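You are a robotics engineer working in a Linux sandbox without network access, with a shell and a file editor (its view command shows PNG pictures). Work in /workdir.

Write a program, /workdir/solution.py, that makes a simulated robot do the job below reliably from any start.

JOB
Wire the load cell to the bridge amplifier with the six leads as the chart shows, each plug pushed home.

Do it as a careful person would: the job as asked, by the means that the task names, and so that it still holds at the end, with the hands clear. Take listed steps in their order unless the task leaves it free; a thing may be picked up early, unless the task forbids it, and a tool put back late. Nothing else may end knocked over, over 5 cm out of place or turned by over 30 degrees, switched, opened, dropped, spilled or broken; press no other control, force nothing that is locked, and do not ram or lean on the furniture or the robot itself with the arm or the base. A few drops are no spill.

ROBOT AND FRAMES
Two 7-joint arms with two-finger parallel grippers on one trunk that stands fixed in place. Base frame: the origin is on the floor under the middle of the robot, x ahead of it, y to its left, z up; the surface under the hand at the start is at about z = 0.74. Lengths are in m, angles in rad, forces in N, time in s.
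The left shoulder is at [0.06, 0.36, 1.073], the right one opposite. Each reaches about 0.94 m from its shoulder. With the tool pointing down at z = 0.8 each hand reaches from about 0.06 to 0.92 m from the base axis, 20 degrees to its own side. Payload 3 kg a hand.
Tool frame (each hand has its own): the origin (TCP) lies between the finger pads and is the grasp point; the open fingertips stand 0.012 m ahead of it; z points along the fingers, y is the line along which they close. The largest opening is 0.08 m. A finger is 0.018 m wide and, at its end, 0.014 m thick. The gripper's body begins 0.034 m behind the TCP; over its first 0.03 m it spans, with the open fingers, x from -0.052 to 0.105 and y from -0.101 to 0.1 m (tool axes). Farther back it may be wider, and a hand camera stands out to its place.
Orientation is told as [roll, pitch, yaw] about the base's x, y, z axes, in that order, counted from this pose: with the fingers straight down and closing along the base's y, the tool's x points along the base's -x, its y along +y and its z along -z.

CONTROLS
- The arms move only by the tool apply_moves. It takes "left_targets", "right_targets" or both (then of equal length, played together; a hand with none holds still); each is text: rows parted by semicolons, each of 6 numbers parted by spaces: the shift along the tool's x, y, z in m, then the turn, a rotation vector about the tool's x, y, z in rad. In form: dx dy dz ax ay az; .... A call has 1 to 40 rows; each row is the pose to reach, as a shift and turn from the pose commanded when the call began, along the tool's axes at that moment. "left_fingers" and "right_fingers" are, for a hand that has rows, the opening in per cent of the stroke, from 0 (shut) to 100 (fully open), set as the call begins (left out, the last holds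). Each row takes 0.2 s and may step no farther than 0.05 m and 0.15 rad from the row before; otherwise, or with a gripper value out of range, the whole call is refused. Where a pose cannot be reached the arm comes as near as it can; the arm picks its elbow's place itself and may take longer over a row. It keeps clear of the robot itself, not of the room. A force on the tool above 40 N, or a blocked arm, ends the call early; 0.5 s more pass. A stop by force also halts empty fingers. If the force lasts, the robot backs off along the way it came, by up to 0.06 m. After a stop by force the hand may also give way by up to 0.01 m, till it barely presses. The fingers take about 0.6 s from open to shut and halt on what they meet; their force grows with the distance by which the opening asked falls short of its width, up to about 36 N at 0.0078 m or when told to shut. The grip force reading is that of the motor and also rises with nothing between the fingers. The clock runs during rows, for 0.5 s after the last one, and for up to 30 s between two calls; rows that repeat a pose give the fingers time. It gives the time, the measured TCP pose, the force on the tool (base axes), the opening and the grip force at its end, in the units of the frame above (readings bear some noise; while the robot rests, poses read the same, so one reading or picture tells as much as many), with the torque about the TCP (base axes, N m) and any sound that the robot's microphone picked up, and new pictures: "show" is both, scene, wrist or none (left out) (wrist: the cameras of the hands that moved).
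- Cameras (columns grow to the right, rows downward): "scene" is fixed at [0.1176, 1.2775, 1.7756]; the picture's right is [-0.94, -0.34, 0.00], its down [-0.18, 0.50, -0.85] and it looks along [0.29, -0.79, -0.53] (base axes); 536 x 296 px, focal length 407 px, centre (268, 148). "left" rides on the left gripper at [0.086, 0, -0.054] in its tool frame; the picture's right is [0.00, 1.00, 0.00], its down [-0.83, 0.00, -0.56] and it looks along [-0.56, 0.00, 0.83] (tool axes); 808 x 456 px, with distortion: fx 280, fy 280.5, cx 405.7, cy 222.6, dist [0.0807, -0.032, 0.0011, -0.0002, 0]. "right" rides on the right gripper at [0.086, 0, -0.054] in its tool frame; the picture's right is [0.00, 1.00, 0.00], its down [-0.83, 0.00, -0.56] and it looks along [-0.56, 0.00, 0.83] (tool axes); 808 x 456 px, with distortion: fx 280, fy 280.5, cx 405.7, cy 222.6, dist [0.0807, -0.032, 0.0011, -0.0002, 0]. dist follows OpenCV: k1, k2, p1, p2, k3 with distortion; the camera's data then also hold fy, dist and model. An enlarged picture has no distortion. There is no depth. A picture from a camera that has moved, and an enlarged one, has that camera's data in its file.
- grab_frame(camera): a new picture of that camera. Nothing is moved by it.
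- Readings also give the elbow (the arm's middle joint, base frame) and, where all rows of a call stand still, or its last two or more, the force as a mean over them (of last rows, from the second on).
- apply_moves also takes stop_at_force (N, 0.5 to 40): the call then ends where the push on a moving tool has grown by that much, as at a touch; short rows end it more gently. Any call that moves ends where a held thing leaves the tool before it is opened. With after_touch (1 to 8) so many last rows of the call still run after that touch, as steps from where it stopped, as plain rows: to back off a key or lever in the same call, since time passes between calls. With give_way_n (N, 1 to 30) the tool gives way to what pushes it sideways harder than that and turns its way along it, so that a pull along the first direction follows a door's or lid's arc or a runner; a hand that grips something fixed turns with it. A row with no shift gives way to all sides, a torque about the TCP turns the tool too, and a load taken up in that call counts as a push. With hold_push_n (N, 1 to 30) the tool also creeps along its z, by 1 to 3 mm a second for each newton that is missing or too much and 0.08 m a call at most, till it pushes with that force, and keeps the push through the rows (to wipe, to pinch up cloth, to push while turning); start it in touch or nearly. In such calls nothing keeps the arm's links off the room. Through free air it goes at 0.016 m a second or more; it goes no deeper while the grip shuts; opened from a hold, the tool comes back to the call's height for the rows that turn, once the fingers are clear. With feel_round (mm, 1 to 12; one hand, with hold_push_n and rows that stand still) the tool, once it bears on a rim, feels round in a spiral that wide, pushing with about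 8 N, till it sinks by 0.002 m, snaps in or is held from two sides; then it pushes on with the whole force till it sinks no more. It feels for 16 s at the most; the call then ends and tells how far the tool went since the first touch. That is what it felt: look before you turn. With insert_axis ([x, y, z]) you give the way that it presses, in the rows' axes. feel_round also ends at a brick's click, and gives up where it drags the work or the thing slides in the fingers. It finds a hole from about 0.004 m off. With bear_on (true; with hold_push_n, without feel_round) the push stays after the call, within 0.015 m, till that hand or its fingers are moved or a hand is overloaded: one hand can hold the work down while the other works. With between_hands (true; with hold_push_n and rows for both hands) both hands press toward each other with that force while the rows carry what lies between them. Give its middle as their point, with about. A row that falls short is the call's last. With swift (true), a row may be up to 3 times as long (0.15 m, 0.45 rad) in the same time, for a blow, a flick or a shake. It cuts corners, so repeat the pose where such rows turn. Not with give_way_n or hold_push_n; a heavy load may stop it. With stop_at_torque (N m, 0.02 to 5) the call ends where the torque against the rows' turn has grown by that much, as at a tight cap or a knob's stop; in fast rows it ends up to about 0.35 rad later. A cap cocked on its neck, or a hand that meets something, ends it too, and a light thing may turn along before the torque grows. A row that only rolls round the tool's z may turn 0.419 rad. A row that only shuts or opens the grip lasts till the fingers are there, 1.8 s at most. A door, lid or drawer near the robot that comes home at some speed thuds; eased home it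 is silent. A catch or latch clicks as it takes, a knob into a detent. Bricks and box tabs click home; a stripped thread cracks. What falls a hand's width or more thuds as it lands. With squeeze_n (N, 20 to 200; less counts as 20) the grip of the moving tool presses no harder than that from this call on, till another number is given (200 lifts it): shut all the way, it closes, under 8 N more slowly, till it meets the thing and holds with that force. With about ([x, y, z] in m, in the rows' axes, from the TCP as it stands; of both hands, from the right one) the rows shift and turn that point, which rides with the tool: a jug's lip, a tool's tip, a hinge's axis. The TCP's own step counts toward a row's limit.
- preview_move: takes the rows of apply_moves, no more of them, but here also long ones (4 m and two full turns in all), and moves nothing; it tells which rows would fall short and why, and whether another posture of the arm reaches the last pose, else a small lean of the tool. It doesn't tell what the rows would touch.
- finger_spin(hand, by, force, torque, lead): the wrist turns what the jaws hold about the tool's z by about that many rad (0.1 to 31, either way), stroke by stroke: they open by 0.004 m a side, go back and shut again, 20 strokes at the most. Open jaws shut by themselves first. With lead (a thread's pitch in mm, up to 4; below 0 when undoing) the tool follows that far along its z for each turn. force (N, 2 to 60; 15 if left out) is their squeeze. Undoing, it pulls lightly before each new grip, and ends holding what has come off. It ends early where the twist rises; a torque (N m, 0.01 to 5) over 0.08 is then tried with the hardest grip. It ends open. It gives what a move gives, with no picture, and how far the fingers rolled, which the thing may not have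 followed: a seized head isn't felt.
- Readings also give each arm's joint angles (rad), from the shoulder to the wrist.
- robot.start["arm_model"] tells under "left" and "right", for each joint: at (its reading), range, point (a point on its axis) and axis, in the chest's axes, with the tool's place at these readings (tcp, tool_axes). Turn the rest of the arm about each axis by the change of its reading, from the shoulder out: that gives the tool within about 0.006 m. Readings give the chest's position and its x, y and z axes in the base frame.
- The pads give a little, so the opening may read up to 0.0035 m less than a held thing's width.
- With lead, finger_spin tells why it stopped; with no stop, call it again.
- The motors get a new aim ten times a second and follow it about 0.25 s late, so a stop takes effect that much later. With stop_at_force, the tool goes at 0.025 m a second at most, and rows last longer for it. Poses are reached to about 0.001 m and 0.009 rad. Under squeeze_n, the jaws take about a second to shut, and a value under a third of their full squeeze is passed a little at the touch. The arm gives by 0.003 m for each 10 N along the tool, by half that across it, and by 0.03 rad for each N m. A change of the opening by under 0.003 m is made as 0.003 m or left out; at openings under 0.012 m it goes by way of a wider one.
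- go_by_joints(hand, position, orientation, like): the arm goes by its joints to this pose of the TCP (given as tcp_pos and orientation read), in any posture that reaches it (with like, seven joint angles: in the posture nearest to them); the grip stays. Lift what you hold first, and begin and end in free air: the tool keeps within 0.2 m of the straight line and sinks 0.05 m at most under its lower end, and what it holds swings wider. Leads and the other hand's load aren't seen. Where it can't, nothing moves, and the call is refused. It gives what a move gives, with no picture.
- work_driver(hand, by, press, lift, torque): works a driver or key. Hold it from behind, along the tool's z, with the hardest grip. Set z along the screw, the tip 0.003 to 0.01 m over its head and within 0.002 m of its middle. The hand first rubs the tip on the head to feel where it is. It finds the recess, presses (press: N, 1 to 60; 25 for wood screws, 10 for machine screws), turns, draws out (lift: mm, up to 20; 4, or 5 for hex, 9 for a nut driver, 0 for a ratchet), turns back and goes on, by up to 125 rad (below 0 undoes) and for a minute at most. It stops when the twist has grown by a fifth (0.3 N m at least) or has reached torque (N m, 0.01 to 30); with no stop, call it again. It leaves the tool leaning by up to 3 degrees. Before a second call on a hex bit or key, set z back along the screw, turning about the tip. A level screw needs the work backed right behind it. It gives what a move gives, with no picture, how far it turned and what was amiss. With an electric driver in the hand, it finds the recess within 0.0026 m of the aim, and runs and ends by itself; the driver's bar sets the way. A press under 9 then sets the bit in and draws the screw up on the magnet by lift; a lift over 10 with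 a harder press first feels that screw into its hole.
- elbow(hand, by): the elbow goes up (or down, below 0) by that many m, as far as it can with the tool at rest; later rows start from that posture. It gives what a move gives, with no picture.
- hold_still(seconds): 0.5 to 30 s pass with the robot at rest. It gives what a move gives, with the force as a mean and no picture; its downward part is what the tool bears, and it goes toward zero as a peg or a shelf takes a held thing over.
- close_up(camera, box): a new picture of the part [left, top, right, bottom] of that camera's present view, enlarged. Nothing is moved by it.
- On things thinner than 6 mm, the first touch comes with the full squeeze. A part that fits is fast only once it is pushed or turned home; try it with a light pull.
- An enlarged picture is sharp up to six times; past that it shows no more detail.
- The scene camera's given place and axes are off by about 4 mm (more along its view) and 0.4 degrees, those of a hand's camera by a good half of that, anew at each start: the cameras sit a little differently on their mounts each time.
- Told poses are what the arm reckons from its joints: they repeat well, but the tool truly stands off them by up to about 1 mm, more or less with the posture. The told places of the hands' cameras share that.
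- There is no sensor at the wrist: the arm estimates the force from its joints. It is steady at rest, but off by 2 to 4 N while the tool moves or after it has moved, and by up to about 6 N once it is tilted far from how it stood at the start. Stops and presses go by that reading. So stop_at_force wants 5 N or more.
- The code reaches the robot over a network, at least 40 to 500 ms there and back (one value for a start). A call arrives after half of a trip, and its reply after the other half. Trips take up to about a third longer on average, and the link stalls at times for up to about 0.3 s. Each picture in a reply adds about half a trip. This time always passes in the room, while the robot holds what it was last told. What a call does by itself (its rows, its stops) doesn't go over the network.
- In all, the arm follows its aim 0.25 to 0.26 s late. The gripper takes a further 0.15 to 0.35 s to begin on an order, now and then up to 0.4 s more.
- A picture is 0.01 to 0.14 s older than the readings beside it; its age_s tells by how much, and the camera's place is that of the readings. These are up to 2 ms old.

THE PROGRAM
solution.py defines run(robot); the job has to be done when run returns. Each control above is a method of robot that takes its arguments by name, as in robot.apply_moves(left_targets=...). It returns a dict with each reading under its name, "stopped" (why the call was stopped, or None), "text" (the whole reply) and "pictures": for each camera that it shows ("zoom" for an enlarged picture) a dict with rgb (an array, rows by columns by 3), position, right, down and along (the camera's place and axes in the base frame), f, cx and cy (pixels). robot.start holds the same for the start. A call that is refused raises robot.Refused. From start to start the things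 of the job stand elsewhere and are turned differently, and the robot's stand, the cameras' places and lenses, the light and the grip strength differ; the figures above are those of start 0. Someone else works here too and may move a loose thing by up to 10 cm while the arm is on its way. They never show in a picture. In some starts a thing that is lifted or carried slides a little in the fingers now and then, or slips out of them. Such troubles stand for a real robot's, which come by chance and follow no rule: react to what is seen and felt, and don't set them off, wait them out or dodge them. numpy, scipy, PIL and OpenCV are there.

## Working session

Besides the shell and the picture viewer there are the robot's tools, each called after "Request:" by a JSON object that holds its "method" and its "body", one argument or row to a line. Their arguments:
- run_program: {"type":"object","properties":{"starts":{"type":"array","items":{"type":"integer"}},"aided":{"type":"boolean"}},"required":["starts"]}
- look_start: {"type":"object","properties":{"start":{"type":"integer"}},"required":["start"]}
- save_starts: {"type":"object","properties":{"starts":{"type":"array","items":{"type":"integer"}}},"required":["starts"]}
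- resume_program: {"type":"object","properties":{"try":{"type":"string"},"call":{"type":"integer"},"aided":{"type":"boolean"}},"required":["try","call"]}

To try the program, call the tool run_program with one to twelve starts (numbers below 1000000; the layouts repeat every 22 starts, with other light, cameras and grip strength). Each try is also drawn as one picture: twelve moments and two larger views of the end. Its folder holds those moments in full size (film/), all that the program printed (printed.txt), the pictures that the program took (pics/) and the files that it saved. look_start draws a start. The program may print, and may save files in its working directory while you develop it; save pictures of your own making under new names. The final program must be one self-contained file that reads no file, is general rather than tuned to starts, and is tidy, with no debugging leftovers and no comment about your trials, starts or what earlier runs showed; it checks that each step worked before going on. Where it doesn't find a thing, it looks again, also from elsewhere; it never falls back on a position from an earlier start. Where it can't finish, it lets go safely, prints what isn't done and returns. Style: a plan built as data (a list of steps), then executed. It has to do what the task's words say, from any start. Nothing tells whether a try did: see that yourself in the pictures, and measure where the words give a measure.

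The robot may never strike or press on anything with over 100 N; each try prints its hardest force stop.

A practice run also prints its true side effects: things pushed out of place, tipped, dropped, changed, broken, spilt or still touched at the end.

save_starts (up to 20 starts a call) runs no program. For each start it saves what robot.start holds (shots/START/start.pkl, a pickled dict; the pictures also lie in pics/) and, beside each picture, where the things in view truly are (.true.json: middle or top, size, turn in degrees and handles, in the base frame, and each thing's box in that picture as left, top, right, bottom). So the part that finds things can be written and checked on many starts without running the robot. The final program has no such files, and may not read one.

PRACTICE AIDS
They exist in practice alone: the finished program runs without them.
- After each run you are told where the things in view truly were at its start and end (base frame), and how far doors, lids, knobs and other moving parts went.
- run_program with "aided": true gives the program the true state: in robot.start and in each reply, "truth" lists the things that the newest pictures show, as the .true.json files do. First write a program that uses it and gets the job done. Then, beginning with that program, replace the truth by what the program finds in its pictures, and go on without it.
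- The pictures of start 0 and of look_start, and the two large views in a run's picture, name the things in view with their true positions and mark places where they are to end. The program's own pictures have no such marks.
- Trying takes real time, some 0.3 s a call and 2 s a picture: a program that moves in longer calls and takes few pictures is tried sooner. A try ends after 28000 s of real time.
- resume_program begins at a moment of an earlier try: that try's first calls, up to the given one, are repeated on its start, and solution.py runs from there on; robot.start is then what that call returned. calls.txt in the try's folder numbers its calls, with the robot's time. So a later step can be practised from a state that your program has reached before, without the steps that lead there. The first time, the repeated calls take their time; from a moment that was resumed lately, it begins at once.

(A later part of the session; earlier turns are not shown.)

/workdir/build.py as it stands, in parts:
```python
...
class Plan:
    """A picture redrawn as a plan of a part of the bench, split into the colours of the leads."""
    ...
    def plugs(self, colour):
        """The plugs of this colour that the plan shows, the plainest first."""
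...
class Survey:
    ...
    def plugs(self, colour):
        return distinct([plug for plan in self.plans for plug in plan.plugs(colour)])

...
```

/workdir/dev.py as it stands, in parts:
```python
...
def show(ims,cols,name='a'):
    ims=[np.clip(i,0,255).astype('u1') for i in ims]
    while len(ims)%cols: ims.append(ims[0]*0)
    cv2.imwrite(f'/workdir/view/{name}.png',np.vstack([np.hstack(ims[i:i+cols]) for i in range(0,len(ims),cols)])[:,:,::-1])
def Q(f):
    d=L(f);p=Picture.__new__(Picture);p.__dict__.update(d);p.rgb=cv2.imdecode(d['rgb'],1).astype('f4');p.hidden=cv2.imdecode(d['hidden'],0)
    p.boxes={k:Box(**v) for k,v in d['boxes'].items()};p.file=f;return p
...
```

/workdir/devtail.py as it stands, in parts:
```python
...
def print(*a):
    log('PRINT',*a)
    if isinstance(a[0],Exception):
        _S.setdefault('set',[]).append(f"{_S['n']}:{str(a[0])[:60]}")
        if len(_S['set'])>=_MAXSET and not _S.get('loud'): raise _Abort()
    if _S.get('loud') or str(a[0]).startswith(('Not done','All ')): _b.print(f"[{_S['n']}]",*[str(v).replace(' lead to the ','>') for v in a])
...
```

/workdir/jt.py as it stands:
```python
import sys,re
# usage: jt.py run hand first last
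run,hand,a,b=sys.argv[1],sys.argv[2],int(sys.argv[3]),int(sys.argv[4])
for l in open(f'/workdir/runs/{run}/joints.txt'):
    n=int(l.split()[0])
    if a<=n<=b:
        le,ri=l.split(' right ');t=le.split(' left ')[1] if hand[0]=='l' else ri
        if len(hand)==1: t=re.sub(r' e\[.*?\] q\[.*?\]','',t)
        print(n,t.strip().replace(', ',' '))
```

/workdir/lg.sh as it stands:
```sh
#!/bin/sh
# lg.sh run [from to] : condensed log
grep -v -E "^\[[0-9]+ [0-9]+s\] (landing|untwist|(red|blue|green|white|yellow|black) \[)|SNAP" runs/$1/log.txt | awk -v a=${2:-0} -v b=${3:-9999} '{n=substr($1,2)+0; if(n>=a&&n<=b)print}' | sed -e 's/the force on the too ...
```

Request:
{"method": "run_program", "body": {
  "starts": [176,177,179,181,183,186,188,189,191,193,196,197],
  "aided": true
}}

```text
start 176: the program ran to its end; ended at 1274 s after 498 calls; force stops 0; side effects: none; picture: runs/065_start176/film.png
truly, at the start (base frame, m): red lead middle [0.766, 0.161, 0.742]; red plug middle [0.667, 0.263, 0.746], turned 41.0 degrees; red plug middle [0.705, 0.289, 0.746], turned -150.0 degrees; blue lead middle [0.507, -0.464, 0.742]; blue plug middle [0.511, -0.322, 0.746], turned 7.0 degrees; blue plug middle [0.557, -0.331, 0.746], turned 165.0 degrees; green lead middle [0.547, -0.172, 0.743]; green plug middle [0.506, -0.036, 0.746], turned 9.0 degrees; green plug middle [0.551, -0.032, 0.746], turned 8.0 degrees; white lead middle [0.683, -0.475, 0.742]; white plug middle [0.645, -0.338, 0.746], turned -178.0 degrees; white plug middle [0.691, -0.333, 0.746], turned -180.0 degrees; yellow lead middle [0.593, 0.114, 0.742]; yellow plug middle [0.553, 0.25, 0.746], turned 169.0 degrees; yellow plug middle [0.598, 0.256, 0.746], turned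 15.0 degrees; black lead middle [0.607, -0.149, 0.742]
truly, at the end (base frame, m): red lead middle [0.617, 0.019, 0.757]; red plug middle [0.736, 0.163, 0.78], turned -86.0 degrees; red plug middle [0.736, -0.11, 0.78], turned -86.0 degrees; blue lead middle [0.626, -0.033, 0.758]; blue plug middle [0.737, 0.126, 0.78], turned -79.0 degrees; blue plug middle [0.739, -0.184, 0.78], turned -80.0 degrees; green lead middle [0.643, -0.087, 0.755]; green plug middle [0.738, 0.089, 0.78], turned -86.0 degrees; green plug middle [0.744, -0.257, 0.78], turned -78.0 degrees; white lead middle [0.642, -0.127, 0.755]; white plug middle [0.738, 0.052, 0.78], turned 90.0 degrees; white plug middle [0.746, -0.294, 0.78], turned -85.0 degrees; yellow lead middle [0.615, -0.106, 0.759]; yellow plug middle [0.74, 0.015, 0.78], turned -88.0 degrees; yellow plug middle [0.742, -0.22, 0.78], turned -82.0 degrees; black lead middle [0.609, -0.083, 0.755]
[498] All twelve plugs are home.
12 seated 12 0 None

start 177: the program ran to its end; ended at 1200 s after 587 calls; force stops 0; side effects: none; picture: runs/065_start177/film.png
truly, at the start (base frame, m): red lead middle [0.721, 0.253, 0.742]; red plug middle [0.732, 0.382, 0.746], turned 87.0 degrees; red plug middle [0.778, 0.386, 0.746], turned -177.0 degrees; blue lead middle [0.537, -0.347, 0.742]; blue plug middle [0.507, -0.209, 0.746], turned 22.0 degrees; blue plug middle [0.553, -0.206, 0.746], turned 180.0 degrees; green lead middle [0.646, -0.104, 0.742]; green plug middle [0.641, 0.037, 0.746], turned 169.0 degrees; green plug middle [0.687, 0.032, 0.746], turned 167.0 degrees; white lead middle [0.784, -0.471, 0.742]; white plug middle [0.742, -0.336, 0.746], turned -176.0 degrees; white plug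 middle [0.787, -0.329, 0.746], turned -177.0 degrees; yellow lead middle [0.578, 0.274, 0.742]; yellow plug middle [0.515, 0.401, 0.746], turned -175.0 degrees; yellow plug middle [0.559, 0.414, 0.746], turned 23.0 degrees; black lead middle [0.507, -0.136, 0.742]
truly, at the end (base frame, m): red lead middle [0.623, 0.091, 0.757]; red plug middle [0.72, 0.203, 0.78], turned 92.0 degrees; red plug middle [0.746, -0.067, 0.78], turned -85.0 degrees; blue lead middle [0.621, 0.004, 0.757]; blue plug middle [0.722, 0.166, 0.78], turned 93.0 degrees; blue plug middle [0.745, -0.141, 0.78], turned 89.0 degrees; green lead middle [0.634, -0.046, 0.754]; green plug middle [0.724, 0.129, 0.78], turned 91.0 degrees; green plug middle [0.745, -0.215, 0.78], turned 86.0 degrees; white lead middle [0.634, -0.085, 0.758]; white plug middle [0.727, 0.093, 0.78], turned -84.0 degrees; white plug middle [0.746, -0.252, 0.78], turned -88.0 degrees; yellow lead middle [0.655, -0.063, 0.768]; yellow plug middle [0.729, 0.056, 0.78], turned -86.0 degrees; yellow plug middle [0.745, -0.178, 0.78], turned -90.0 degrees; black lead middle [0.605, -0.048, 0.753]
[587] All twelve plugs are home.
12 seated 12 0 None

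start 179: the program ran to its end; ended at 1267 s after 577 calls; force stops 0; side effects: none; picture: runs/065_start179/film.png
truly, at the start (base frame, m): red lead middle [0.819, 0.136, 0.742]; red plug middle [0.748, 0.258, 0.746], turned 23.0 degrees; red plug middle [0.791, 0.275, 0.746], turned -163.0 degrees; blue lead middle [0.57, -0.404, 0.742]; blue plug middle [0.504, -0.279, 0.746], turned 162.0 degrees; blue plug middle [0.547, -0.264, 0.746], turned 9.0 degrees; green lead middle [0.697, -0.157, 0.742]; green plug middle [0.639, -0.027, 0.746], turned -168.0 degrees; green plug middle [0.684, -0.015, 0.746], turned -166.0 degrees; white lead middle [0.696, -0.382, 0.742]; white plug middle [0.609, -0.27, 0.746], turned -155.0 degrees; white plug middle [0.649, -0.248, 0.746], turned -157.0 degrees; yellow lead middle [0.636, 0.208, 0.742]; yellow plug middle [0.567, 0.324, 0.746], turned -153.0 degrees; yellow plug middle [0.605, 0.349, 0.746], turned 38.0 degrees; black lead middle [0.533, -0.183, 0.742]
truly, at the end (base frame, m): red lead middle [0.64, -0.015, 0.759]; red plug middle [0.709, 0.131, 0.78], turned -77.0 degrees; red plug middle [0.749, -0.129, 0.78], turned 84.0 degrees; blue lead middle [0.616, -0.065, 0.754]; blue plug middle [0.718, 0.095, 0.78], turned -74.0 degrees; blue plug middle [0.742, -0.203, 0.78], turned -93.0 degrees; green lead middle [0.622, -0.114, 0.759]; green plug middle [0.724, 0.059, 0.78], turned -76.0 degrees; green plug middle [0.734, -0.276, 0.78], turned 82.0 degrees; white lead middle [0.626, -0.148, 0.754]; white plug middle [0.732, 0.022, 0.78], turned 99.0 degrees; white plug middle [0.732, -0.313, 0.78], turned -76.0 degrees; yellow lead middle [0.615, -0.105, 0.76]; yellow plug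 middle [0.739, -0.014, 0.78], turned -78.0 degrees; yellow plug middle [0.739, -0.24, 0.779], turned -82.0 degrees; black lead middle [0.613, -0.107, 0.755]
[577] All twelve plugs are home.
12 seated 12 0 None

start 181: the program ran to its end; ended at 1402 s after 653 calls; force stops 0; side effects: none; picture: runs/065_start181/film.png
truly, at the start (base frame, m): red lead middle [0.825, 0.226, 0.775]; red plug middle [0.797, 0.349, 0.746], turned 7.0 degrees; red plug middle [0.844, 0.355, 0.746], turned -175.0 degrees; blue lead middle [0.697, -0.447, 0.744]; blue plug middle [0.601, -0.34, 0.746], turned 15.0 degrees; blue plug middle [0.64, -0.318, 0.746], turned 22.0 degrees; green lead middle [0.773, -0.098, 0.742]; green plug middle [0.696, 0.021, 0.746], turned -159.0 degrees; green plug middle [0.738, 0.039, 0.746], turned -161.0 degrees; white lead middle [0.67, -0.39, 0.743]; white plug middle [0.675, -0.245, 0.746], turned 161.0 degrees; white plug middle [0.721, -0.262, 0.746], turned 7.0 degrees; yellow lead middle [0.647, 0.161, 0.742]; yellow plug middle [0.578, 0.285, 0.746], turned -172.0 degrees; yellow plug middle [0.621, 0.3, 0.746], turned 26.0 degrees; black lead middle [0.623, -0.139, 0.742]
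truly, at the end (base frame, m): red lead middle [0.677, 0.036, 0.763]; red plug middle [0.787, 0.152, 0.78], turned 88.0 degrees; red plug middle [0.788, -0.118, 0.78], turned -95.0 degrees; blue lead middle [0.696, -0.036, 0.761]; blue plug middle [0.785, 0.115, 0.78], turned -93.0 degrees; blue plug middle [0.782, -0.191, 0.78], turned -102.0 degrees; green lead middle [0.695, -0.092, 0.767]; green plug middle [0.777, -0.265, 0.78], turned -94.0 degrees; green plug middle [0.785, 0.078, 0.779], turned -56.0 degrees; white lead middle [0.676, -0.126, 0.755]; white plug middle [0.783, 0.041, 0.78], turned -89.0 degrees; white plug middle [0.774, -0.302, 0.78], turned 83.0 degrees; yellow lead middle [0.657, -0.102, 0.755]; yellow plug middle [0.782, 0.004, 0.78], turned -89.0 degrees; yellow plug middle [0.781, -0.228, 0.78], turned 82.0 degrees; black lead middle [0.673, -0.127, 0.756]
[652] All twelve plugs are home.
12 seated 12 0 None

start 183: the program ran to its end; ended at 1336 s after 550 calls; force stops 0; side effects: none; picture: runs/065_start183/film.png
truly, at the start (base frame, m): red lead middle [0.752, 0.291, 0.742]; red plug middle [0.648, 0.388, 0.746], turned 40.0 degrees; red plug middle [0.685, 0.416, 0.746], turned -147.0 degrees; blue lead middle [0.602, -0.329, 0.743]; blue plug middle [0.504, -0.224, 0.746], turned 34.0 degrees; blue plug middle [0.543, -0.202, 0.746], turned 32.0 degrees; green lead middle [0.627, -0.12, 0.742]; green plug middle [0.605, 0.02, 0.746], turned 174.0 degrees; green plug middle [0.651, 0.02, 0.746], turned 172.0 degrees; white lead middle [0.684, -0.399, 0.743]; white plug middle [0.644, -0.262, 0.746], turned -173.0 degrees; white plug middle [0.69, -0.257, 0.746], turned -176.0 degrees; yellow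 lead middle [0.544, 0.189, 0.742]; yellow plug middle [0.462, 0.307, 0.746], turned -167.0 degrees; yellow plug middle [0.505, 0.322, 0.746], turned 22.0 degrees; black lead middle [0.446, -0.025, 0.742]
truly, at the end (base frame, m): red lead middle [0.612, 0.073, 0.755]; red plug middle [0.74, 0.207, 0.78], turned 86.0 degrees; red plug middle [0.722, -0.065, 0.78], turned -90.0 degrees; blue lead middle [0.662, 0.027, 0.764]; blue plug middle [0.739, 0.17, 0.78], turned 90.0 degrees; blue plug middle [0.719, -0.139, 0.78], turned -92.0 degrees; green lead middle [0.628, -0.034, 0.753]; green plug middle [0.738, 0.133, 0.78], turned -86.0 degrees; green plug middle [0.716, -0.213, 0.78], turned -90.0 degrees; white lead middle [0.624, -0.077, 0.762]; white plug middle [0.716, -0.25, 0.78], turned 88.0 degrees; white plug middle [0.736, 0.096, 0.78], turned -100.0 degrees; yellow lead middle [0.602, -0.055, 0.757]; yellow plug middle [0.736, 0.059, 0.78], turned 89.0 degrees; yellow plug middle [0.718, -0.176, 0.78], turned -89.0 degrees; black lead middle [0.595, -0.025, 0.753]
[550] All twelve plugs are home.
12 seated 12 0 ['203:the white lead is not where it was seen', '212:the white lead is not where it was seen', '221:the white lead is not where it was seen', '231:the white lead is not where it was seen']

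start 186: the program ran to its end; ended at 1228 s after 474 calls; force stops 0; side effects: none; picture: runs/065_start186/film.png
truly, at the start (base frame, m): red lead middle [0.575, 0.152, 0.743]; red plug middle [0.564, 0.293, 0.746], turned -3.0 degrees; red plug middle [0.611, 0.289, 0.746], turned 0.0 degrees; blue lead middle [0.634, -0.349, 0.742]; blue plug middle [0.54, -0.243, 0.746], turned 35.0 degrees; blue plug middle [0.579, -0.218, 0.746], turned -151.0 degrees; green lead middle [0.682, -0.053, 0.742]; green plug middle [0.631, 0.079, 0.746], turned -174.0 degrees; green plug middle [0.676, 0.088, 0.746], turned -176.0 degrees; white lead middle [0.72, -0.366, 0.742]; white plug middle [0.644, -0.246, 0.746], turned -162.0 degrees; white plug middle [0.687, -0.228, 0.746], turned -163.0 degrees; yellow lead middle [0.545, 0.169, 0.744]; yellow plug middle [0.452, 0.278, 0.746], turned -149.0 degrees; yellow plug middle [0.493, 0.298, 0.746], turned -151.0 degrees; black lead middle [0.545, -0.138, 0.742]
truly, at the end (base frame, m): red lead middle [0.607, 0.057, 0.767]; red plug middle [0.695, 0.201, 0.78], turned -76.0 degrees; red plug middle [0.746, -0.067, 0.78], turned 93.0 degrees; blue lead middle [0.612, -0.003, 0.756]; blue plug middle [0.703, 0.165, 0.78], turned -77.0 degrees; blue plug middle [0.745, -0.141, 0.78], turned -78.0 degrees; green lead middle [0.637, -0.054, 0.756]; green plug middle [0.709, 0.129, 0.78], turned -79.0 degrees; green plug middle [0.745, -0.215, 0.78], turned -87.0 degrees; white lead middle [0.627, -0.087, 0.756]; white plug middle [0.715, 0.092, 0.78], turned -79.0 degrees; white plug middle [0.746, -0.252, 0.78], turned -87.0 degrees; yellow lead middle [0.637, -0.073, 0.765]; yellow plug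 middle [0.722, 0.056, 0.78], turned 100.0 degrees; yellow plug middle [0.745, -0.178, 0.78], turned 90.0 degrees; black lead middle [0.621, -0.013, 0.753]
[473] All twelve plugs are home.
12 seated 12 0 None

start 188: the program ran to its end; ended at 1097 s after 458 calls; force stops 0; side effects: none; picture: runs/065_start188/film.png
truly, at the start (base frame, m): red lead middle [0.68, 0.246, 0.742]; red plug middle [0.718, 0.343, 0.746], turned 99.0 degrees; red plug middle [0.762, 0.356, 0.746], turned -167.0 degrees; blue lead middle [0.508, -0.306, 0.742]; blue plug middle [0.528, -0.166, 0.746], turned 2.0 degrees; blue plug middle [0.572, -0.18, 0.746], turned 159.0 degrees; green lead middle [0.593, -0.039, 0.742]; green plug middle [0.621, 0.1, 0.746], turned 156.0 degrees; green plug middle [0.664, 0.084, 0.746], turned 154.0 degrees; white lead middle [0.669, -0.417, 0.742]; white plug middle [0.687, -0.277, 0.746], turned 159.0 degrees; white plug middle [0.731, -0.29, 0.746], turned 158.0 degrees; yellow lead middle [0.541, 0.219, 0.742]; yellow plug middle [0.446, 0.324, 0.746], turned -161.0 degrees; yellow plug middle [0.485, 0.349, 0.746], turned 39.0 degrees; black lead middle [0.406, -0.095, 0.742]
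truly, at the end (base frame, m): red lead middle [0.637, 0.064, 0.759]; red plug middle [0.74, -0.027, 0.78], turned -96.0 degrees; red plug middle [0.693, 0.236, 0.78], turned 109.0 degrees; blue lead middle [0.603, 0.036, 0.755]; blue plug middle [0.702, 0.2, 0.78], turned -70.0 degrees; blue plug middle [0.733, -0.101, 0.78], turned -88.0 degrees; green lead middle [0.613, -0.012, 0.755]; green plug middle [0.711, 0.164, 0.78], turned -69.0 degrees; green plug middle [0.726, -0.175, 0.78], turned 78.0 degrees; white lead middle [0.616, -0.048, 0.755]; white plug middle [0.721, 0.128, 0.78], turned -70.0 degrees; white plug middle [0.722, -0.211, 0.78], turned 80.0 degrees; yellow lead middle [0.602, -0.025, 0.759]; yellow plug middle [0.73, 0.093, 0.78], turned 105.0 degrees; yellow plug middle [0.729, -0.138, 0.78], turned -83.0 degrees; black lead middle [0.604, -0.015, 0.757]
[458] All twelve plugs are home.
12 seated 12 0 None

start 189: the program ran to its end; ended at 1181 s after 567 calls; force stops 0; side effects: none; picture: runs/065_start189/film.png
truly, at the start (base frame, m): red lead middle [0.804, 0.208, 0.742]; red plug middle [0.716, 0.32, 0.746], turned 38.0 degrees; red plug middle [0.757, 0.342, 0.746], turned 31.0 degrees; blue lead middle [0.693, -0.47, 0.742]; blue plug middle [0.611, -0.355, 0.746], turned 43.0 degrees; blue plug middle [0.652, -0.335, 0.746], turned -158.0 degrees; green lead middle [0.657, -0.124, 0.742]; green plug middle [0.683, 0.016, 0.746], turned 156.0 degrees; green plug middle [0.726, 0.0, 0.746], turned 154.0 degrees; white lead middle [0.663, -0.392, 0.745]; white plug middle [0.658, -0.253, 0.746], turned 127.0 degrees; white plug middle [0.704, -0.258, 0.746], turned 171.0 degrees; yellow lead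 middle [0.674, 0.174, 0.742]; yellow plug middle [0.612, 0.302, 0.746], turned -176.0 degrees; yellow plug middle [0.656, 0.315, 0.746], turned 22.0 degrees; black lead middle [0.41, -0.163, 0.742]
truly, at the end (base frame, m): red lead middle [0.63, -0.007, 0.757]; red plug middle [0.744, 0.142, 0.78], turned -82.0 degrees; red plug middle [0.749, -0.13, 0.78], turned -83.0 degrees; blue lead middle [0.635, -0.048, 0.76]; blue plug middle [0.746, 0.105, 0.78], turned -84.0 degrees; blue plug middle [0.751, -0.204, 0.78], turned 94.0 degrees; green lead middle [0.65, -0.108, 0.754]; green plug middle [0.747, 0.068, 0.78], turned 89.0 degrees; green plug middle [0.754, -0.278, 0.78], turned 88.0 degrees; white lead middle [0.649, -0.144, 0.755]; white plug middle [0.748, 0.031, 0.78], turned 81.0 degrees; white plug middle [0.756, -0.315, 0.78], turned -86.0 degrees; yellow lead middle [0.644, -0.126, 0.761]; yellow plug middle [0.75, -0.006, 0.78], turned -83.0 degrees; yellow plug middle [0.752, -0.241, 0.78], turned 92.0 degrees; black lead middle [0.616, -0.107, 0.754]
[567] All twelve plugs are home.
12 seated 12 0 ['321:the fingers did not close on the blue lead alone', '334:the fingers did not close on the blue lead alone', '347:the fingers did not close on the blue lead alone', '360:the fingers did not close on the blue lead alone']

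start 191: the program ran to its end; ended at 1337 s after 557 calls; force stops 0; side effects: none; picture: runs/065_start191/film.png
truly, at the start (base frame, m): red lead middle [0.667, 0.253, 0.742]; red plug middle [0.623, 0.388, 0.746], turned 28.0 degrees; red plug middle [0.669, 0.395, 0.746], turned -175.0 degrees; blue lead middle [0.622, -0.348, 0.742]; blue plug middle [0.536, -0.236, 0.746], turned 47.0 degrees; blue plug middle [0.577, -0.214, 0.746], turned -155.0 degrees; green lead middle [0.694, -0.118, 0.742]; green plug middle [0.616, 0.001, 0.746], turned -160.0 degrees; green plug middle [0.658, 0.019, 0.746], turned -161.0 degrees; white lead middle [0.792, -0.451, 0.742]; white plug middle [0.705, -0.339, 0.746], turned -155.0 degrees; white plug middle [0.746, -0.317, 0.746], turned -157.0 degrees; yellow lead middle [0.456, 0.15, 0.742]; yellow plug middle [0.507, 0.282, 0.746], turned 138.0 degrees; yellow plug middle [0.547, 0.259, 0.746], turned -25.0 degrees; black lead middle [0.573, -0.063, 0.742]
truly, at the end (base frame, m): red lead middle [0.595, 0.037, 0.757]; red plug middle [0.695, 0.184, 0.78], turned -76.0 degrees; red plug middle [0.739, -0.06, 0.78], turned 87.0 degrees; blue lead middle [0.603, -0.011, 0.756]; blue plug middle [0.701, 0.147, 0.78], turned -72.0 degrees; blue plug middle [0.74, -0.133, 0.78], turned -78.0 degrees; green lead middle [0.615, -0.061, 0.757]; green plug middle [0.709, 0.111, 0.78], turned -64.0 degrees; green plug middle [0.742, -0.207, 0.78], turned -87.0 degrees; white lead middle [0.62, -0.095, 0.757]; white plug middle [0.717, 0.075, 0.78], turned -74.0 degrees; white plug middle [0.743, -0.244, 0.78], turned -87.0 degrees; yellow lead middle [0.604, -0.075, 0.758]; yellow plug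 middle [0.725, 0.039, 0.78], turned -74.0 degrees; yellow plug middle [0.741, -0.17, 0.779], turned -80.0 degrees; black lead middle [0.603, -0.064, 0.753]
[557] All twelve plugs are home.
12 seated 12 0 None

start 193: the program ran to its end; ended at 1152 s after 547 calls; force stops 0; side effects: none; picture: runs/065_start193/film.png
truly, at the start (base frame, m): red lead middle [0.697, 0.223, 0.742]; red plug middle [0.68, 0.358, 0.746], turned 53.0 degrees; red plug middle [0.726, 0.365, 0.746], turned -174.0 degrees; blue lead middle [0.645, -0.25, 0.743]; blue plug middle [0.606, -0.113, 0.746], turned 34.0 degrees; blue plug middle [0.652, -0.108, 0.746], turned -112.0 degrees; green lead middle [0.69, -0.1, 0.742]; green plug middle [0.636, -0.028, 0.746], turned -156.0 degrees; green plug middle [0.677, -0.007, 0.746], turned -158.0 degrees; white lead middle [0.749, -0.343, 0.742]; white plug middle [0.648, -0.243, 0.746], turned -80.0 degrees; white plug middle [0.685, -0.216, 0.746], turned -152.0 degrees; yellow lead middle [0.489, 0.149, 0.742]; yellow plug middle [0.539, 0.282, 0.746], turned 138.0 degrees; yellow plug middle [0.579, 0.259, 0.746], turned -24.0 degrees; black lead middle [0.524, -0.158, 0.742]
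truly, at the end (base frame, m): red lead middle [0.615, 0.084, 0.755]; red plug middle [0.722, 0.209, 0.78], turned -83.0 degrees; red plug middle [0.752, -0.047, 0.78], turned 83.0 degrees; blue lead middle [0.622, 0.021, 0.754]; blue plug middle [0.726, 0.172, 0.78], turned -84.0 degrees; blue plug middle [0.748, -0.12, 0.78], turned -90.0 degrees; green lead middle [0.641, -0.044, 0.759]; green plug middle [0.728, 0.135, 0.78], turned -84.0 degrees; green plug middle [0.745, -0.194, 0.78], turned -90.0 degrees; white lead middle [0.63, -0.072, 0.757]; white plug middle [0.731, 0.098, 0.78], turned 92.0 degrees; white plug middle [0.743, -0.231, 0.78], turned -91.0 degrees; yellow lead middle [0.613, -0.048, 0.757]; yellow plug middle [0.734, 0.061, 0.78], turned -83.0 degrees; yellow plug middle [0.747, -0.157, 0.78], turned 83.0 degrees; black lead middle [0.611, -0.05, 0.754]
[545] All twelve plugs are home.
12 seated 12 0 None

start 196: the program ran to its end; ended at 1177 s after 509 calls; force stops 0; side effects: none; picture: runs/065_start196/film.png
truly, at the start (base frame, m): red lead middle [0.767, 0.081, 0.742]; red plug middle [0.669, 0.184, 0.746], turned -152.0 degrees; red plug middle [0.707, 0.21, 0.746], turned -149.0 degrees; blue lead middle [0.602, -0.387, 0.742]; blue plug middle [0.546, -0.257, 0.746], turned 33.0 degrees; blue plug middle [0.591, -0.245, 0.746], turned -169.0 degrees; green lead middle [0.732, -0.122, 0.742]; green plug middle [0.696, 0.015, 0.746], turned -179.0 degrees; green plug middle [0.742, 0.019, 0.746], turned 179.0 degrees; white lead middle [0.698, -0.42, 0.742]; white plug middle [0.663, -0.282, 0.746], turned -179.0 degrees; white plug middle [0.709, -0.278, 0.746], turned 180.0 degrees; yellow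 lead middle [0.599, 0.161, 0.742]; yellow plug middle [0.503, 0.265, 0.746], turned -159.0 degrees; yellow plug middle [0.541, 0.29, 0.746], turned 39.0 degrees; black lead middle [0.597, -0.113, 0.742]
truly, at the end (base frame, m): red lead middle [0.666, 0.028, 0.757]; red plug middle [0.788, 0.154, 0.78], turned -86.0 degrees; red plug middle [0.789, -0.108, 0.78], turned -98.0 degrees; blue lead middle [0.666, -0.027, 0.758]; blue plug middle [0.789, 0.117, 0.78], turned -85.0 degrees; blue plug middle [0.776, -0.181, 0.78], turned -97.0 degrees; green lead middle [0.672, -0.079, 0.753]; green plug middle [0.789, 0.08, 0.78], turned 88.0 degrees; green plug middle [0.764, -0.253, 0.78], turned -97.0 degrees; white lead middle [0.667, -0.115, 0.758]; white plug middle [0.789, 0.043, 0.78], turned -86.0 degrees; white plug middle [0.758, -0.29, 0.78], turned 78.0 degrees; yellow lead middle [0.653, -0.095, 0.759]; yellow plug middle [0.79, 0.006, 0.78], turned -88.0 degrees; yellow plug middle [0.77, -0.217, 0.78], turned -101.0 degrees; black lead middle [0.653, -0.08, 0.753]
[509] All twelve plugs are home.
12 seated 12 0 None

start 197: the program ran to its end; ended at 1477 s after 608 calls; force stops 0; side effects: none; picture: runs/065_start197/film.png
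truly, at the start (base frame, m): red lead middle [0.79, 0.084, 0.742]; red plug middle [0.742, 0.218, 0.746], turned 16.0 degrees; red plug middle [0.788, 0.226, 0.746], turned -176.0 degrees; blue lead middle [0.552, -0.339, 0.742]; blue plug middle [0.505, -0.206, 0.746], turned 29.0 degrees; blue plug middle [0.55, -0.198, 0.746], turned -173.0 degrees; green lead middle [0.657, -0.162, 0.742]; green plug middle [0.626, -0.024, 0.746], turned 177.0 degrees; green plug middle [0.672, -0.021, 0.746], turned 174.0 degrees; white lead middle [0.645, -0.444, 0.743]; white plug middle [0.626, -0.303, 0.746], turned -172.0 degrees; white plug middle [0.671, -0.305, 0.746], turned 167.0 degrees; yellow lead middle [0.468, 0.131, 0.742]; yellow plug middle [0.506, 0.267, 0.746], turned 143.0 degrees; yellow plug middle [0.548, 0.248, 0.746], turned -19.0 degrees; black lead middle [0.63, -0.283, 0.743]
truly, at the end (base frame, m): red lead middle [0.592, -0.056, 0.755]; red plug middle [0.695, 0.082, 0.78], turned 101.0 degrees; red plug middle [0.733, -0.175, 0.78], turned 81.0 degrees; blue lead middle [0.599, -0.115, 0.756]; blue plug middle [0.703, 0.046, 0.78], turned 98.0 degrees; blue plug middle [0.723, -0.248, 0.78], turned 81.0 degrees; green lead middle [0.653, -0.177, 0.763]; green plug middle [0.714, -0.321, 0.78], turned -98.0 degrees; green plug middle [0.711, 0.009, 0.78], turned -80.0 degrees; white lead middle [0.608, -0.195, 0.763]; white plug middle [0.71, -0.358, 0.78], turned -97.0 degrees; white plug middle [0.718, -0.027, 0.78], turned 102.0 degrees; yellow lead middle [0.593, -0.167, 0.759]; yellow plug middle [0.725, -0.063, 0.78], turned 103.0 degrees; yellow plug middle [0.718, -0.285, 0.779], turned 60.0 degrees; black lead middle [0.601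, -0.167, 0.757]
[607] All twelve plugs are home.
12 seated 12 0 ['78:the left arm fell short', '180:the left arm fell short']
```

```bash
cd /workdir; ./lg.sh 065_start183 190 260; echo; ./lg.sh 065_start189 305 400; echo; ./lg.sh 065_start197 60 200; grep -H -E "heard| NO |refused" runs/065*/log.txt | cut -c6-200
```

```text
[195 460s] order ['white', 'blue', 'red', 'yellow'] {('yellow', 'red'): 0.6}
[201 466s] direct cell <right 0.645,-0.276 77d/30 cost 0.70 tail 0.00 > 
[203 472s] PRINT the white lead is not where it was seen
[207 481s] box amplifier [-0.001  -0.0014  0.0011] -0.0699
[207 481s] inspect 4 4 4 0
[210 485s] direct cell <right 0.644,-0.275 77d/30 cost 2.20 tail 0.00 > 
[212 492s] PRINT the white lead is not where it was seen
[216 500s] inspect 4 4 4 0
[219 504s] direct cell <right 0.645,-0.275 77d/30 cost 3.70 tail 0.00 > 
[221 512s] PRINT the white lead is not where it was seen
[226 523s] inspect 4 4 4 0
[229 526s] direct cell <right 0.644,-0.275 77d/30 cost 5.20 tail 0.00 > 
[231 534s] PRINT the white lead is not where it was seen
[234 540s] order ['blue', 'red', 'yellow'] {('yellow', 'red'): 0.6}
[240 546s] direct amplifier <right 0.551,-0.214 124d/30 cost 0.00 tail 0.00 > 
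[254 598s] lie [-3.3 -0.  -0.3 -0.3] 0.7004

[315 651s] relocate <left 0.554,-0.033 -57d/10 cost 1.73 tail 0.05 >
[321 663s] PRINT the fingers did not close on the blue lead alone
[325 670s] inspect 7 7 7 0
[328 673s] relocate <left 0.545,-0.018 -61d/10 cost 1.82 tail 0.06 >
[332 682s]    ! stopped in row 8 (left hand): ASKED
[334 684s] PRINT the fingers did not close on the blue lead alone
[338 693s] inspect 7 7 7 0
[341 695s] relocate <left 0.539,-0.003 -57d/10 cost 1.90 tail 0.08 >
[347 706s] PRINT the fingers did not close on the blue lead alone
[351 715s] inspect 7 7 7 0
[354 718s] relocate <right 0.521,0.006 119d/10 cost 2.00 tail 0.10 back>
[360 731s] PRINT the fingers did not close on the blue lead alone
[363 736s] order ['yellow', 'red'] {('yellow', 'red'): 1.3, ('red', 'yellow'): 1.3}
[369 740s] direct cell <left 0.611,0.307 104d/30 cost 1.50 tail 0.00 > 
[374 752s] slip out 0.0462 8
[384 802s] lie [0.3 0.  0.9 1.7] 0.7854

[64 152s] order ['white', 'green', 'blue', 'black', 'red', 'yellow'] {('red', 'yellow'): 0.3, ('yellow', 'red'): 1.3, ('black', 'green'): 1.3, ('black', 'white'): 0.3}
[67 156s] clear [<black 0.651,-0.150 90d s0.78>, <black 0.605,-0.146 91d s0.78>]
[67 156s] relocate <right 0.605,-0.155 91d/30 cost 0.00 tail 0.00 >
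[78 190s] PRINT the left arm fell short
[84 201s] inspect 0 0 0 0
[90 208s] relocate <right 0.613,-0.520 32d/10 cost 2.64 tail 0.23 >
[103 262s] direct cell <right 0.566,-0.087 52d/30 cost 0.00 tail 0.00 > 
[117 311s] lie [ 0.2  0.  -0.3  0.5] 0.7341
[137 348s] direct amplifier <right 0.570,-0.104 -22d/30 cost 0.00 tail 0.00 > 
[148 376s] lie [ 0.8  0.   1.3 -0.3] 0.6699
[165 407s] order ['black', 'green', 'blue', 'red', 'yellow'] {('blue', 'black'): 1.6, ('black', 'blue'): 0.3, ('red', 'yellow'): 0.3, ('yellow', 'red'): 1.3}
[168 410s] clear [<blue 0.506,-0.214 93d s0.73>, <blue 0.562,-0.202 94d s0.73>]
[168 410s] relocate <right 0.506,-0.223 93d/30 cost 0.50 tail 0.00 >
[173 424s] slip out 0.1012 5
[180 447s] PRINT the left arm fell short
[186 458s] inspect 2 2 2 0
[192 465s] relocate <right 0.599,-0.195 48d/10 cost 1.91 tail 0.08 >
065_start177/log.txt:[314 624s]   push 11.4:0 9.7:3 8.1:2 5.6:0 4.5:2 3.0:7 2.2:6 0.9:7 0.1:11 -1.0:6 -2.2:5 -3.6:7 -5.4:10 NO [10.  -0.3 -1.7] -0.001
065_start181/log.txt:[136 309s] refused right [ 0.5383 -0.0557  1.11    0.      0.5236  0.    ] [-1.822, 0.19, 2.459, 2.258, -0.667, 0.696, 1.07]
065_start183/log.txt:[343 814s]   push 10.8:0 9.0:-1 7.1:-1 6.0:4 3.9:3 2.4:5 1.4:10 0.8:5 -0.1:10 -0.7:7 -1.3:8 -3.3:7 -4.0:6 -5.1:9 NO [9.1 1.2 1.2] -0.0001
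065_start186/log.txt:[396 1033s] refused left [0.5263 0.2563 1.11   0.     0.5236 0.    ] [2.531, 0.66, -2.295, 2.578, 0.677, 0.588, -0.241]
065_start193/log.txt:[155 318s]   push 12.1:3 10.9:8 NO [ 7.9  1.4 -1. ] 0.0001
065_start193/log.txt:[375 781s] refused left [0.4783 0.1003 1.11   0.     0.5236 0.    ] [2.676, 0.73, -2.108, 2.499, 0.571, 0.653, 0.19]
065_start193/log.txt:[458 972s] refused left [0.5503 0.2683 1.11   0.     0.5236 0.    ] [2.477, 0.571, -2.283, 2.525, 0.62, 0.555, -0.239]
065_start197/log.txt:[517 1274s] refused left [ 0.4783 -0.0317  1.11    0.      0.5236  0.    ] [2.672, 0.351, -1.913, 2.231, -0.068, 0.656, 0.846]
```

```bash
cd /workdir && python jt.py 065_start189 l 316 347 | grep -v "w0.0799" | head -24; python jt.py 065_start189 r 355 360;  python jt.py 065_start197 l 74 80; grep -E "^(77|78|179|180) " runs/065_start197/joints.txt | cut -c1-420; cat > /tmp/p7.py <<'E'
from dev import *
ims=[]
for f,c in (('065_start183/p0203_aim_rz.pk',(0.647,-0.267)),('065_start183/p0212_aim_rz.pk',(0.647,-0.267)),('065_start189/p0317_aim_lz.pk',(0.554,-0.033)),('065_start189/p0330_aim_lz.pk',(0.545,-0.018)),('065_start189/p0343_aim_lz.pk',(0.539,-0.003)),('065_start189/p0356_aim_rz.pk',(0.521,0.006))):
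    p=Q('runs/'+f);pl=Plan(p,np.array(c),0.06,0.0005)
    if '183' in f: print(pl.plugs('white'))
    im=pl.rgb.copy();im[~pl.seen]*=0.6
    ims.append(cv2.resize(im[::-1,::-1],None,fx=2,fy=2))
show(ims,3)
E
python /tmp/p7.py;  grep -E "^\[(201|210) " runs/065_start183/log.txt
```

```text
316 [0.5627 -0.0453 0.8792] [0.0 -0.173 -0.993] f[-1.3 1.0 0.1] w0.0157
318 [0.5487 -0.0365 0.7727] [-0.002 -0.173 -0.991] f[-1.2 0.5 0.4] w0.0157
319 [0.549 -0.0358 0.7539] [0.0 -0.171 -1.0] f[-1.5 0.0 2.2] w0.0157
320 [0.5496 -0.0359 0.7539] [0.0 -0.171 -1.0] f[-0.9 0.2 1.3] w0.0
321 [0.5496 -0.0359 0.754] [0.0 -0.171 -1.0] f[-1.1 0.3 1.2] w0.0159
322 [0.5174 0.4715 1.0976] [-0.002 -0.002 0.0] f[-1.4 -0.6 0.5] w0.0159
323 [0.6212 0.1696 0.9168] [0.0 -0.436 0.002] f[-0.1 0.5 0.8] w0.08
326 [0.592 0.2204 1.0704] [0.0 0.347 -0.002] f[0.3 0.8 0.6] w0.08
329 [0.5526 -0.0318 0.879] [-0.001 -0.176 -1.061] f[-0.6 1.9 -0.6] w0.0162
331 [0.5407 -0.0204 0.7723] [-0.001 -0.178 -1.059] f[-0.9 -0.2 0.9] w0.0162
332 [0.5403 -0.0203 0.754] [0.005 -0.171 -1.07] f[-0.8 0.1 0.2] w0.0162
333 [0.5403 -0.0203 0.754] [0.005 -0.171 -1.07] f[-0.8 0.0 0.1] w0.0
334 [0.5403 -0.0203 0.754] [0.005 -0.171 -1.07] f[-1.0 0.0 0.1] w0.0159
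335 [0.5214 0.4711 1.0989] [-0.002 0.003 0.0] f[-1.1 0.2 -0.3] w0.0159
336 [0.6204 0.1694 0.9164] [0.002 -0.431 -0.002] f[-2.0 0.1 0.8] w0.08
339 [0.5913 0.2201 1.0694] [0.0 0.345 0.0] f[-1.0 1.3 -0.2] w0.08
342 [0.5473 -0.0162 0.8792] [0.0 -0.175 -0.986] f[-0.9 0.5 0.1] w0.0165
344 [0.5341 -0.0062 0.7724] [-0.002 -0.176 -0.986] f[-1.2 -0.4 0.3] w0.0165
345 [0.534 -0.0059 0.7539] [-0.002 -0.175 -0.986] f[-0.7 -0.6 1.0] w0.0165
346 [0.534 -0.0059 0.754] [-0.002 -0.176 -0.986] f[-0.6 -0.7 1.2] w0.0
347 [0.534 -0.0059 0.754] [-0.002 -0.176 -0.986] f[-0.7 -0.9 1.4] w0.0159
355 [0.5136 0.0173 0.8781] [0.002 -0.176 2.082] f[-0.1 0.2 1.1] w0.0162
357 [0.5264 0.009 0.7716] [0.0 -0.169 2.086] f[1.1 1.1 -0.3] w0.0162
358 [0.5259 0.0088 0.7549] [0.004 -0.177 2.084] f[0.3 1.3 2.4] w0.0162
359 [0.5258 0.009 0.7549] [0.004 -0.177 2.084] f[0.1 2.5 0.9] w0.0
360 [0.5258 0.009 0.7549] [0.004 -0.177 2.084] f[0.1 2.6 1.0] w0.0159
74 [0.5193 0.4698 1.1003] [0.002 -0.002 0.005] f[0.3 1.9 -1.8] w0.0176
75 [0.5194 0.4699 1.1002] [0.002 0.0 0.005] f[0.3 2.1 -1.9] w0.0176
76 [0.5194 0.4698 1.1003] [0.002 0.0 0.005] f[0.3 1.9 -1.9] w0.0176
77 [0.5194 0.4699 1.1002] [0.002 0.0 0.005] f[0.5 2.2 -2.3] w0.0176
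78 [0.5441 0.3858 1.09] [0.0 0.119 0.002] f[1.9 -0.8 0.3] w0.0799
79 [0.5193 0.4706 1.1001] [-0.002 -0.002 -0.003] f[1.3 0.4 0.6] w0.0799
80 [0.5195 0.4703 1.1] [-0.002 0.0 -0.003] f[0.4 1.5 -0.5] w0.0799
77 left [0.5194, 0.4699, 1.1002] [0.002, 0.0, 0.005] e[0.0619, 0.3589, 1.4] q[-0.25, -0.248, 0.014, 2.269, 0.003, 1.121, -0.232] f[0.5, 2.2, -2.3] w0.0176 right [0.4523, -0.1206, 0.8681] [-0.004, -0.518, -0.002] e[0.1241, -0.1781, 1.3372] q[1.492, 0.41, -0.651, 2.334, 2.313, -0.223, -1.426] f[-1.6, -0.2, -2.8] w0.0205
78 left [0.5441, 0.3858, 1.09] [0.0, 0.119, 0.002] e[0.1001, 0.3568, 1.3971] q[-0.173, -0.134, 0.117, 2.15, 0.009, 1.243, -0.061] f[1.9, -0.8, 0.3] w0.0799 right [0.4875, -0.1463, 0.9287] [-0.002, -0.3, 0.004] e[0.2031, -0.264, 1.35] q[0.606, 0.302, -0.031, 2.032, 2.857, -0.574, -2.346] f[-0.3, 0.1, -0.1] w0.0799
179 left [0.5194, 0.4698, 1.1011] [0.003, 0.0, 0.003] e[0.051, 0.4212, 1.3939] q[0.471, -0.316, -0.649, 2.262, -0.213, 1.143, -0.061] f[1.2, 1.2, -0.8] w0.0184 right [0.4994, -0.0364, 0.8672] [-0.007, -0.522, 0.0] e[0.1872, -0.1632, 1.3] q[1.068, 0.552, -0.201, 1.951, 2.356, -0.44, -1.541] f[0.5, 0.7, -0.4] w0.0205
180 left [0.5439, 0.386, 1.091] [0.003, 0.115, 0.003] e[0.098, 0.3889, 1.396] q[0.557, -0.164, -0.578, 2.15, -0.099, 1.246, 0.03] f[1.2, -0.2, -0.5] w0.0799 right [0.5142, -0.0703, 0.9124] [0.007, -0.373, -0.003] e[0.214, -0.2059, 1.3171] q[0.857, 0.476, -0.19, 1.826, 2.868, -0.571, -2.229] f[-1.6, 0.1, -2.0] w0.0799
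[<white 0.691,-0.261 99d s0.79>]
[<white 0.691,-0.260 99d s0.79>]
[201 466s] white [<white 0.643,-0.267 97d s0.81>, <white 0.690,-0.261 93d s0.81>]
[201 466s] direct cell <right 0.645,-0.276 77d/30 cost 0.70 tail 0.00 > 
[210 485s] white [<white 0.643,-0.266 97d s0.79>, <white 0.689,-0.261 93d s0.77>]
[210 485s] direct cell <right 0.644,-0.275 77d/30 cost 2.20 tail 0.00 > 
```

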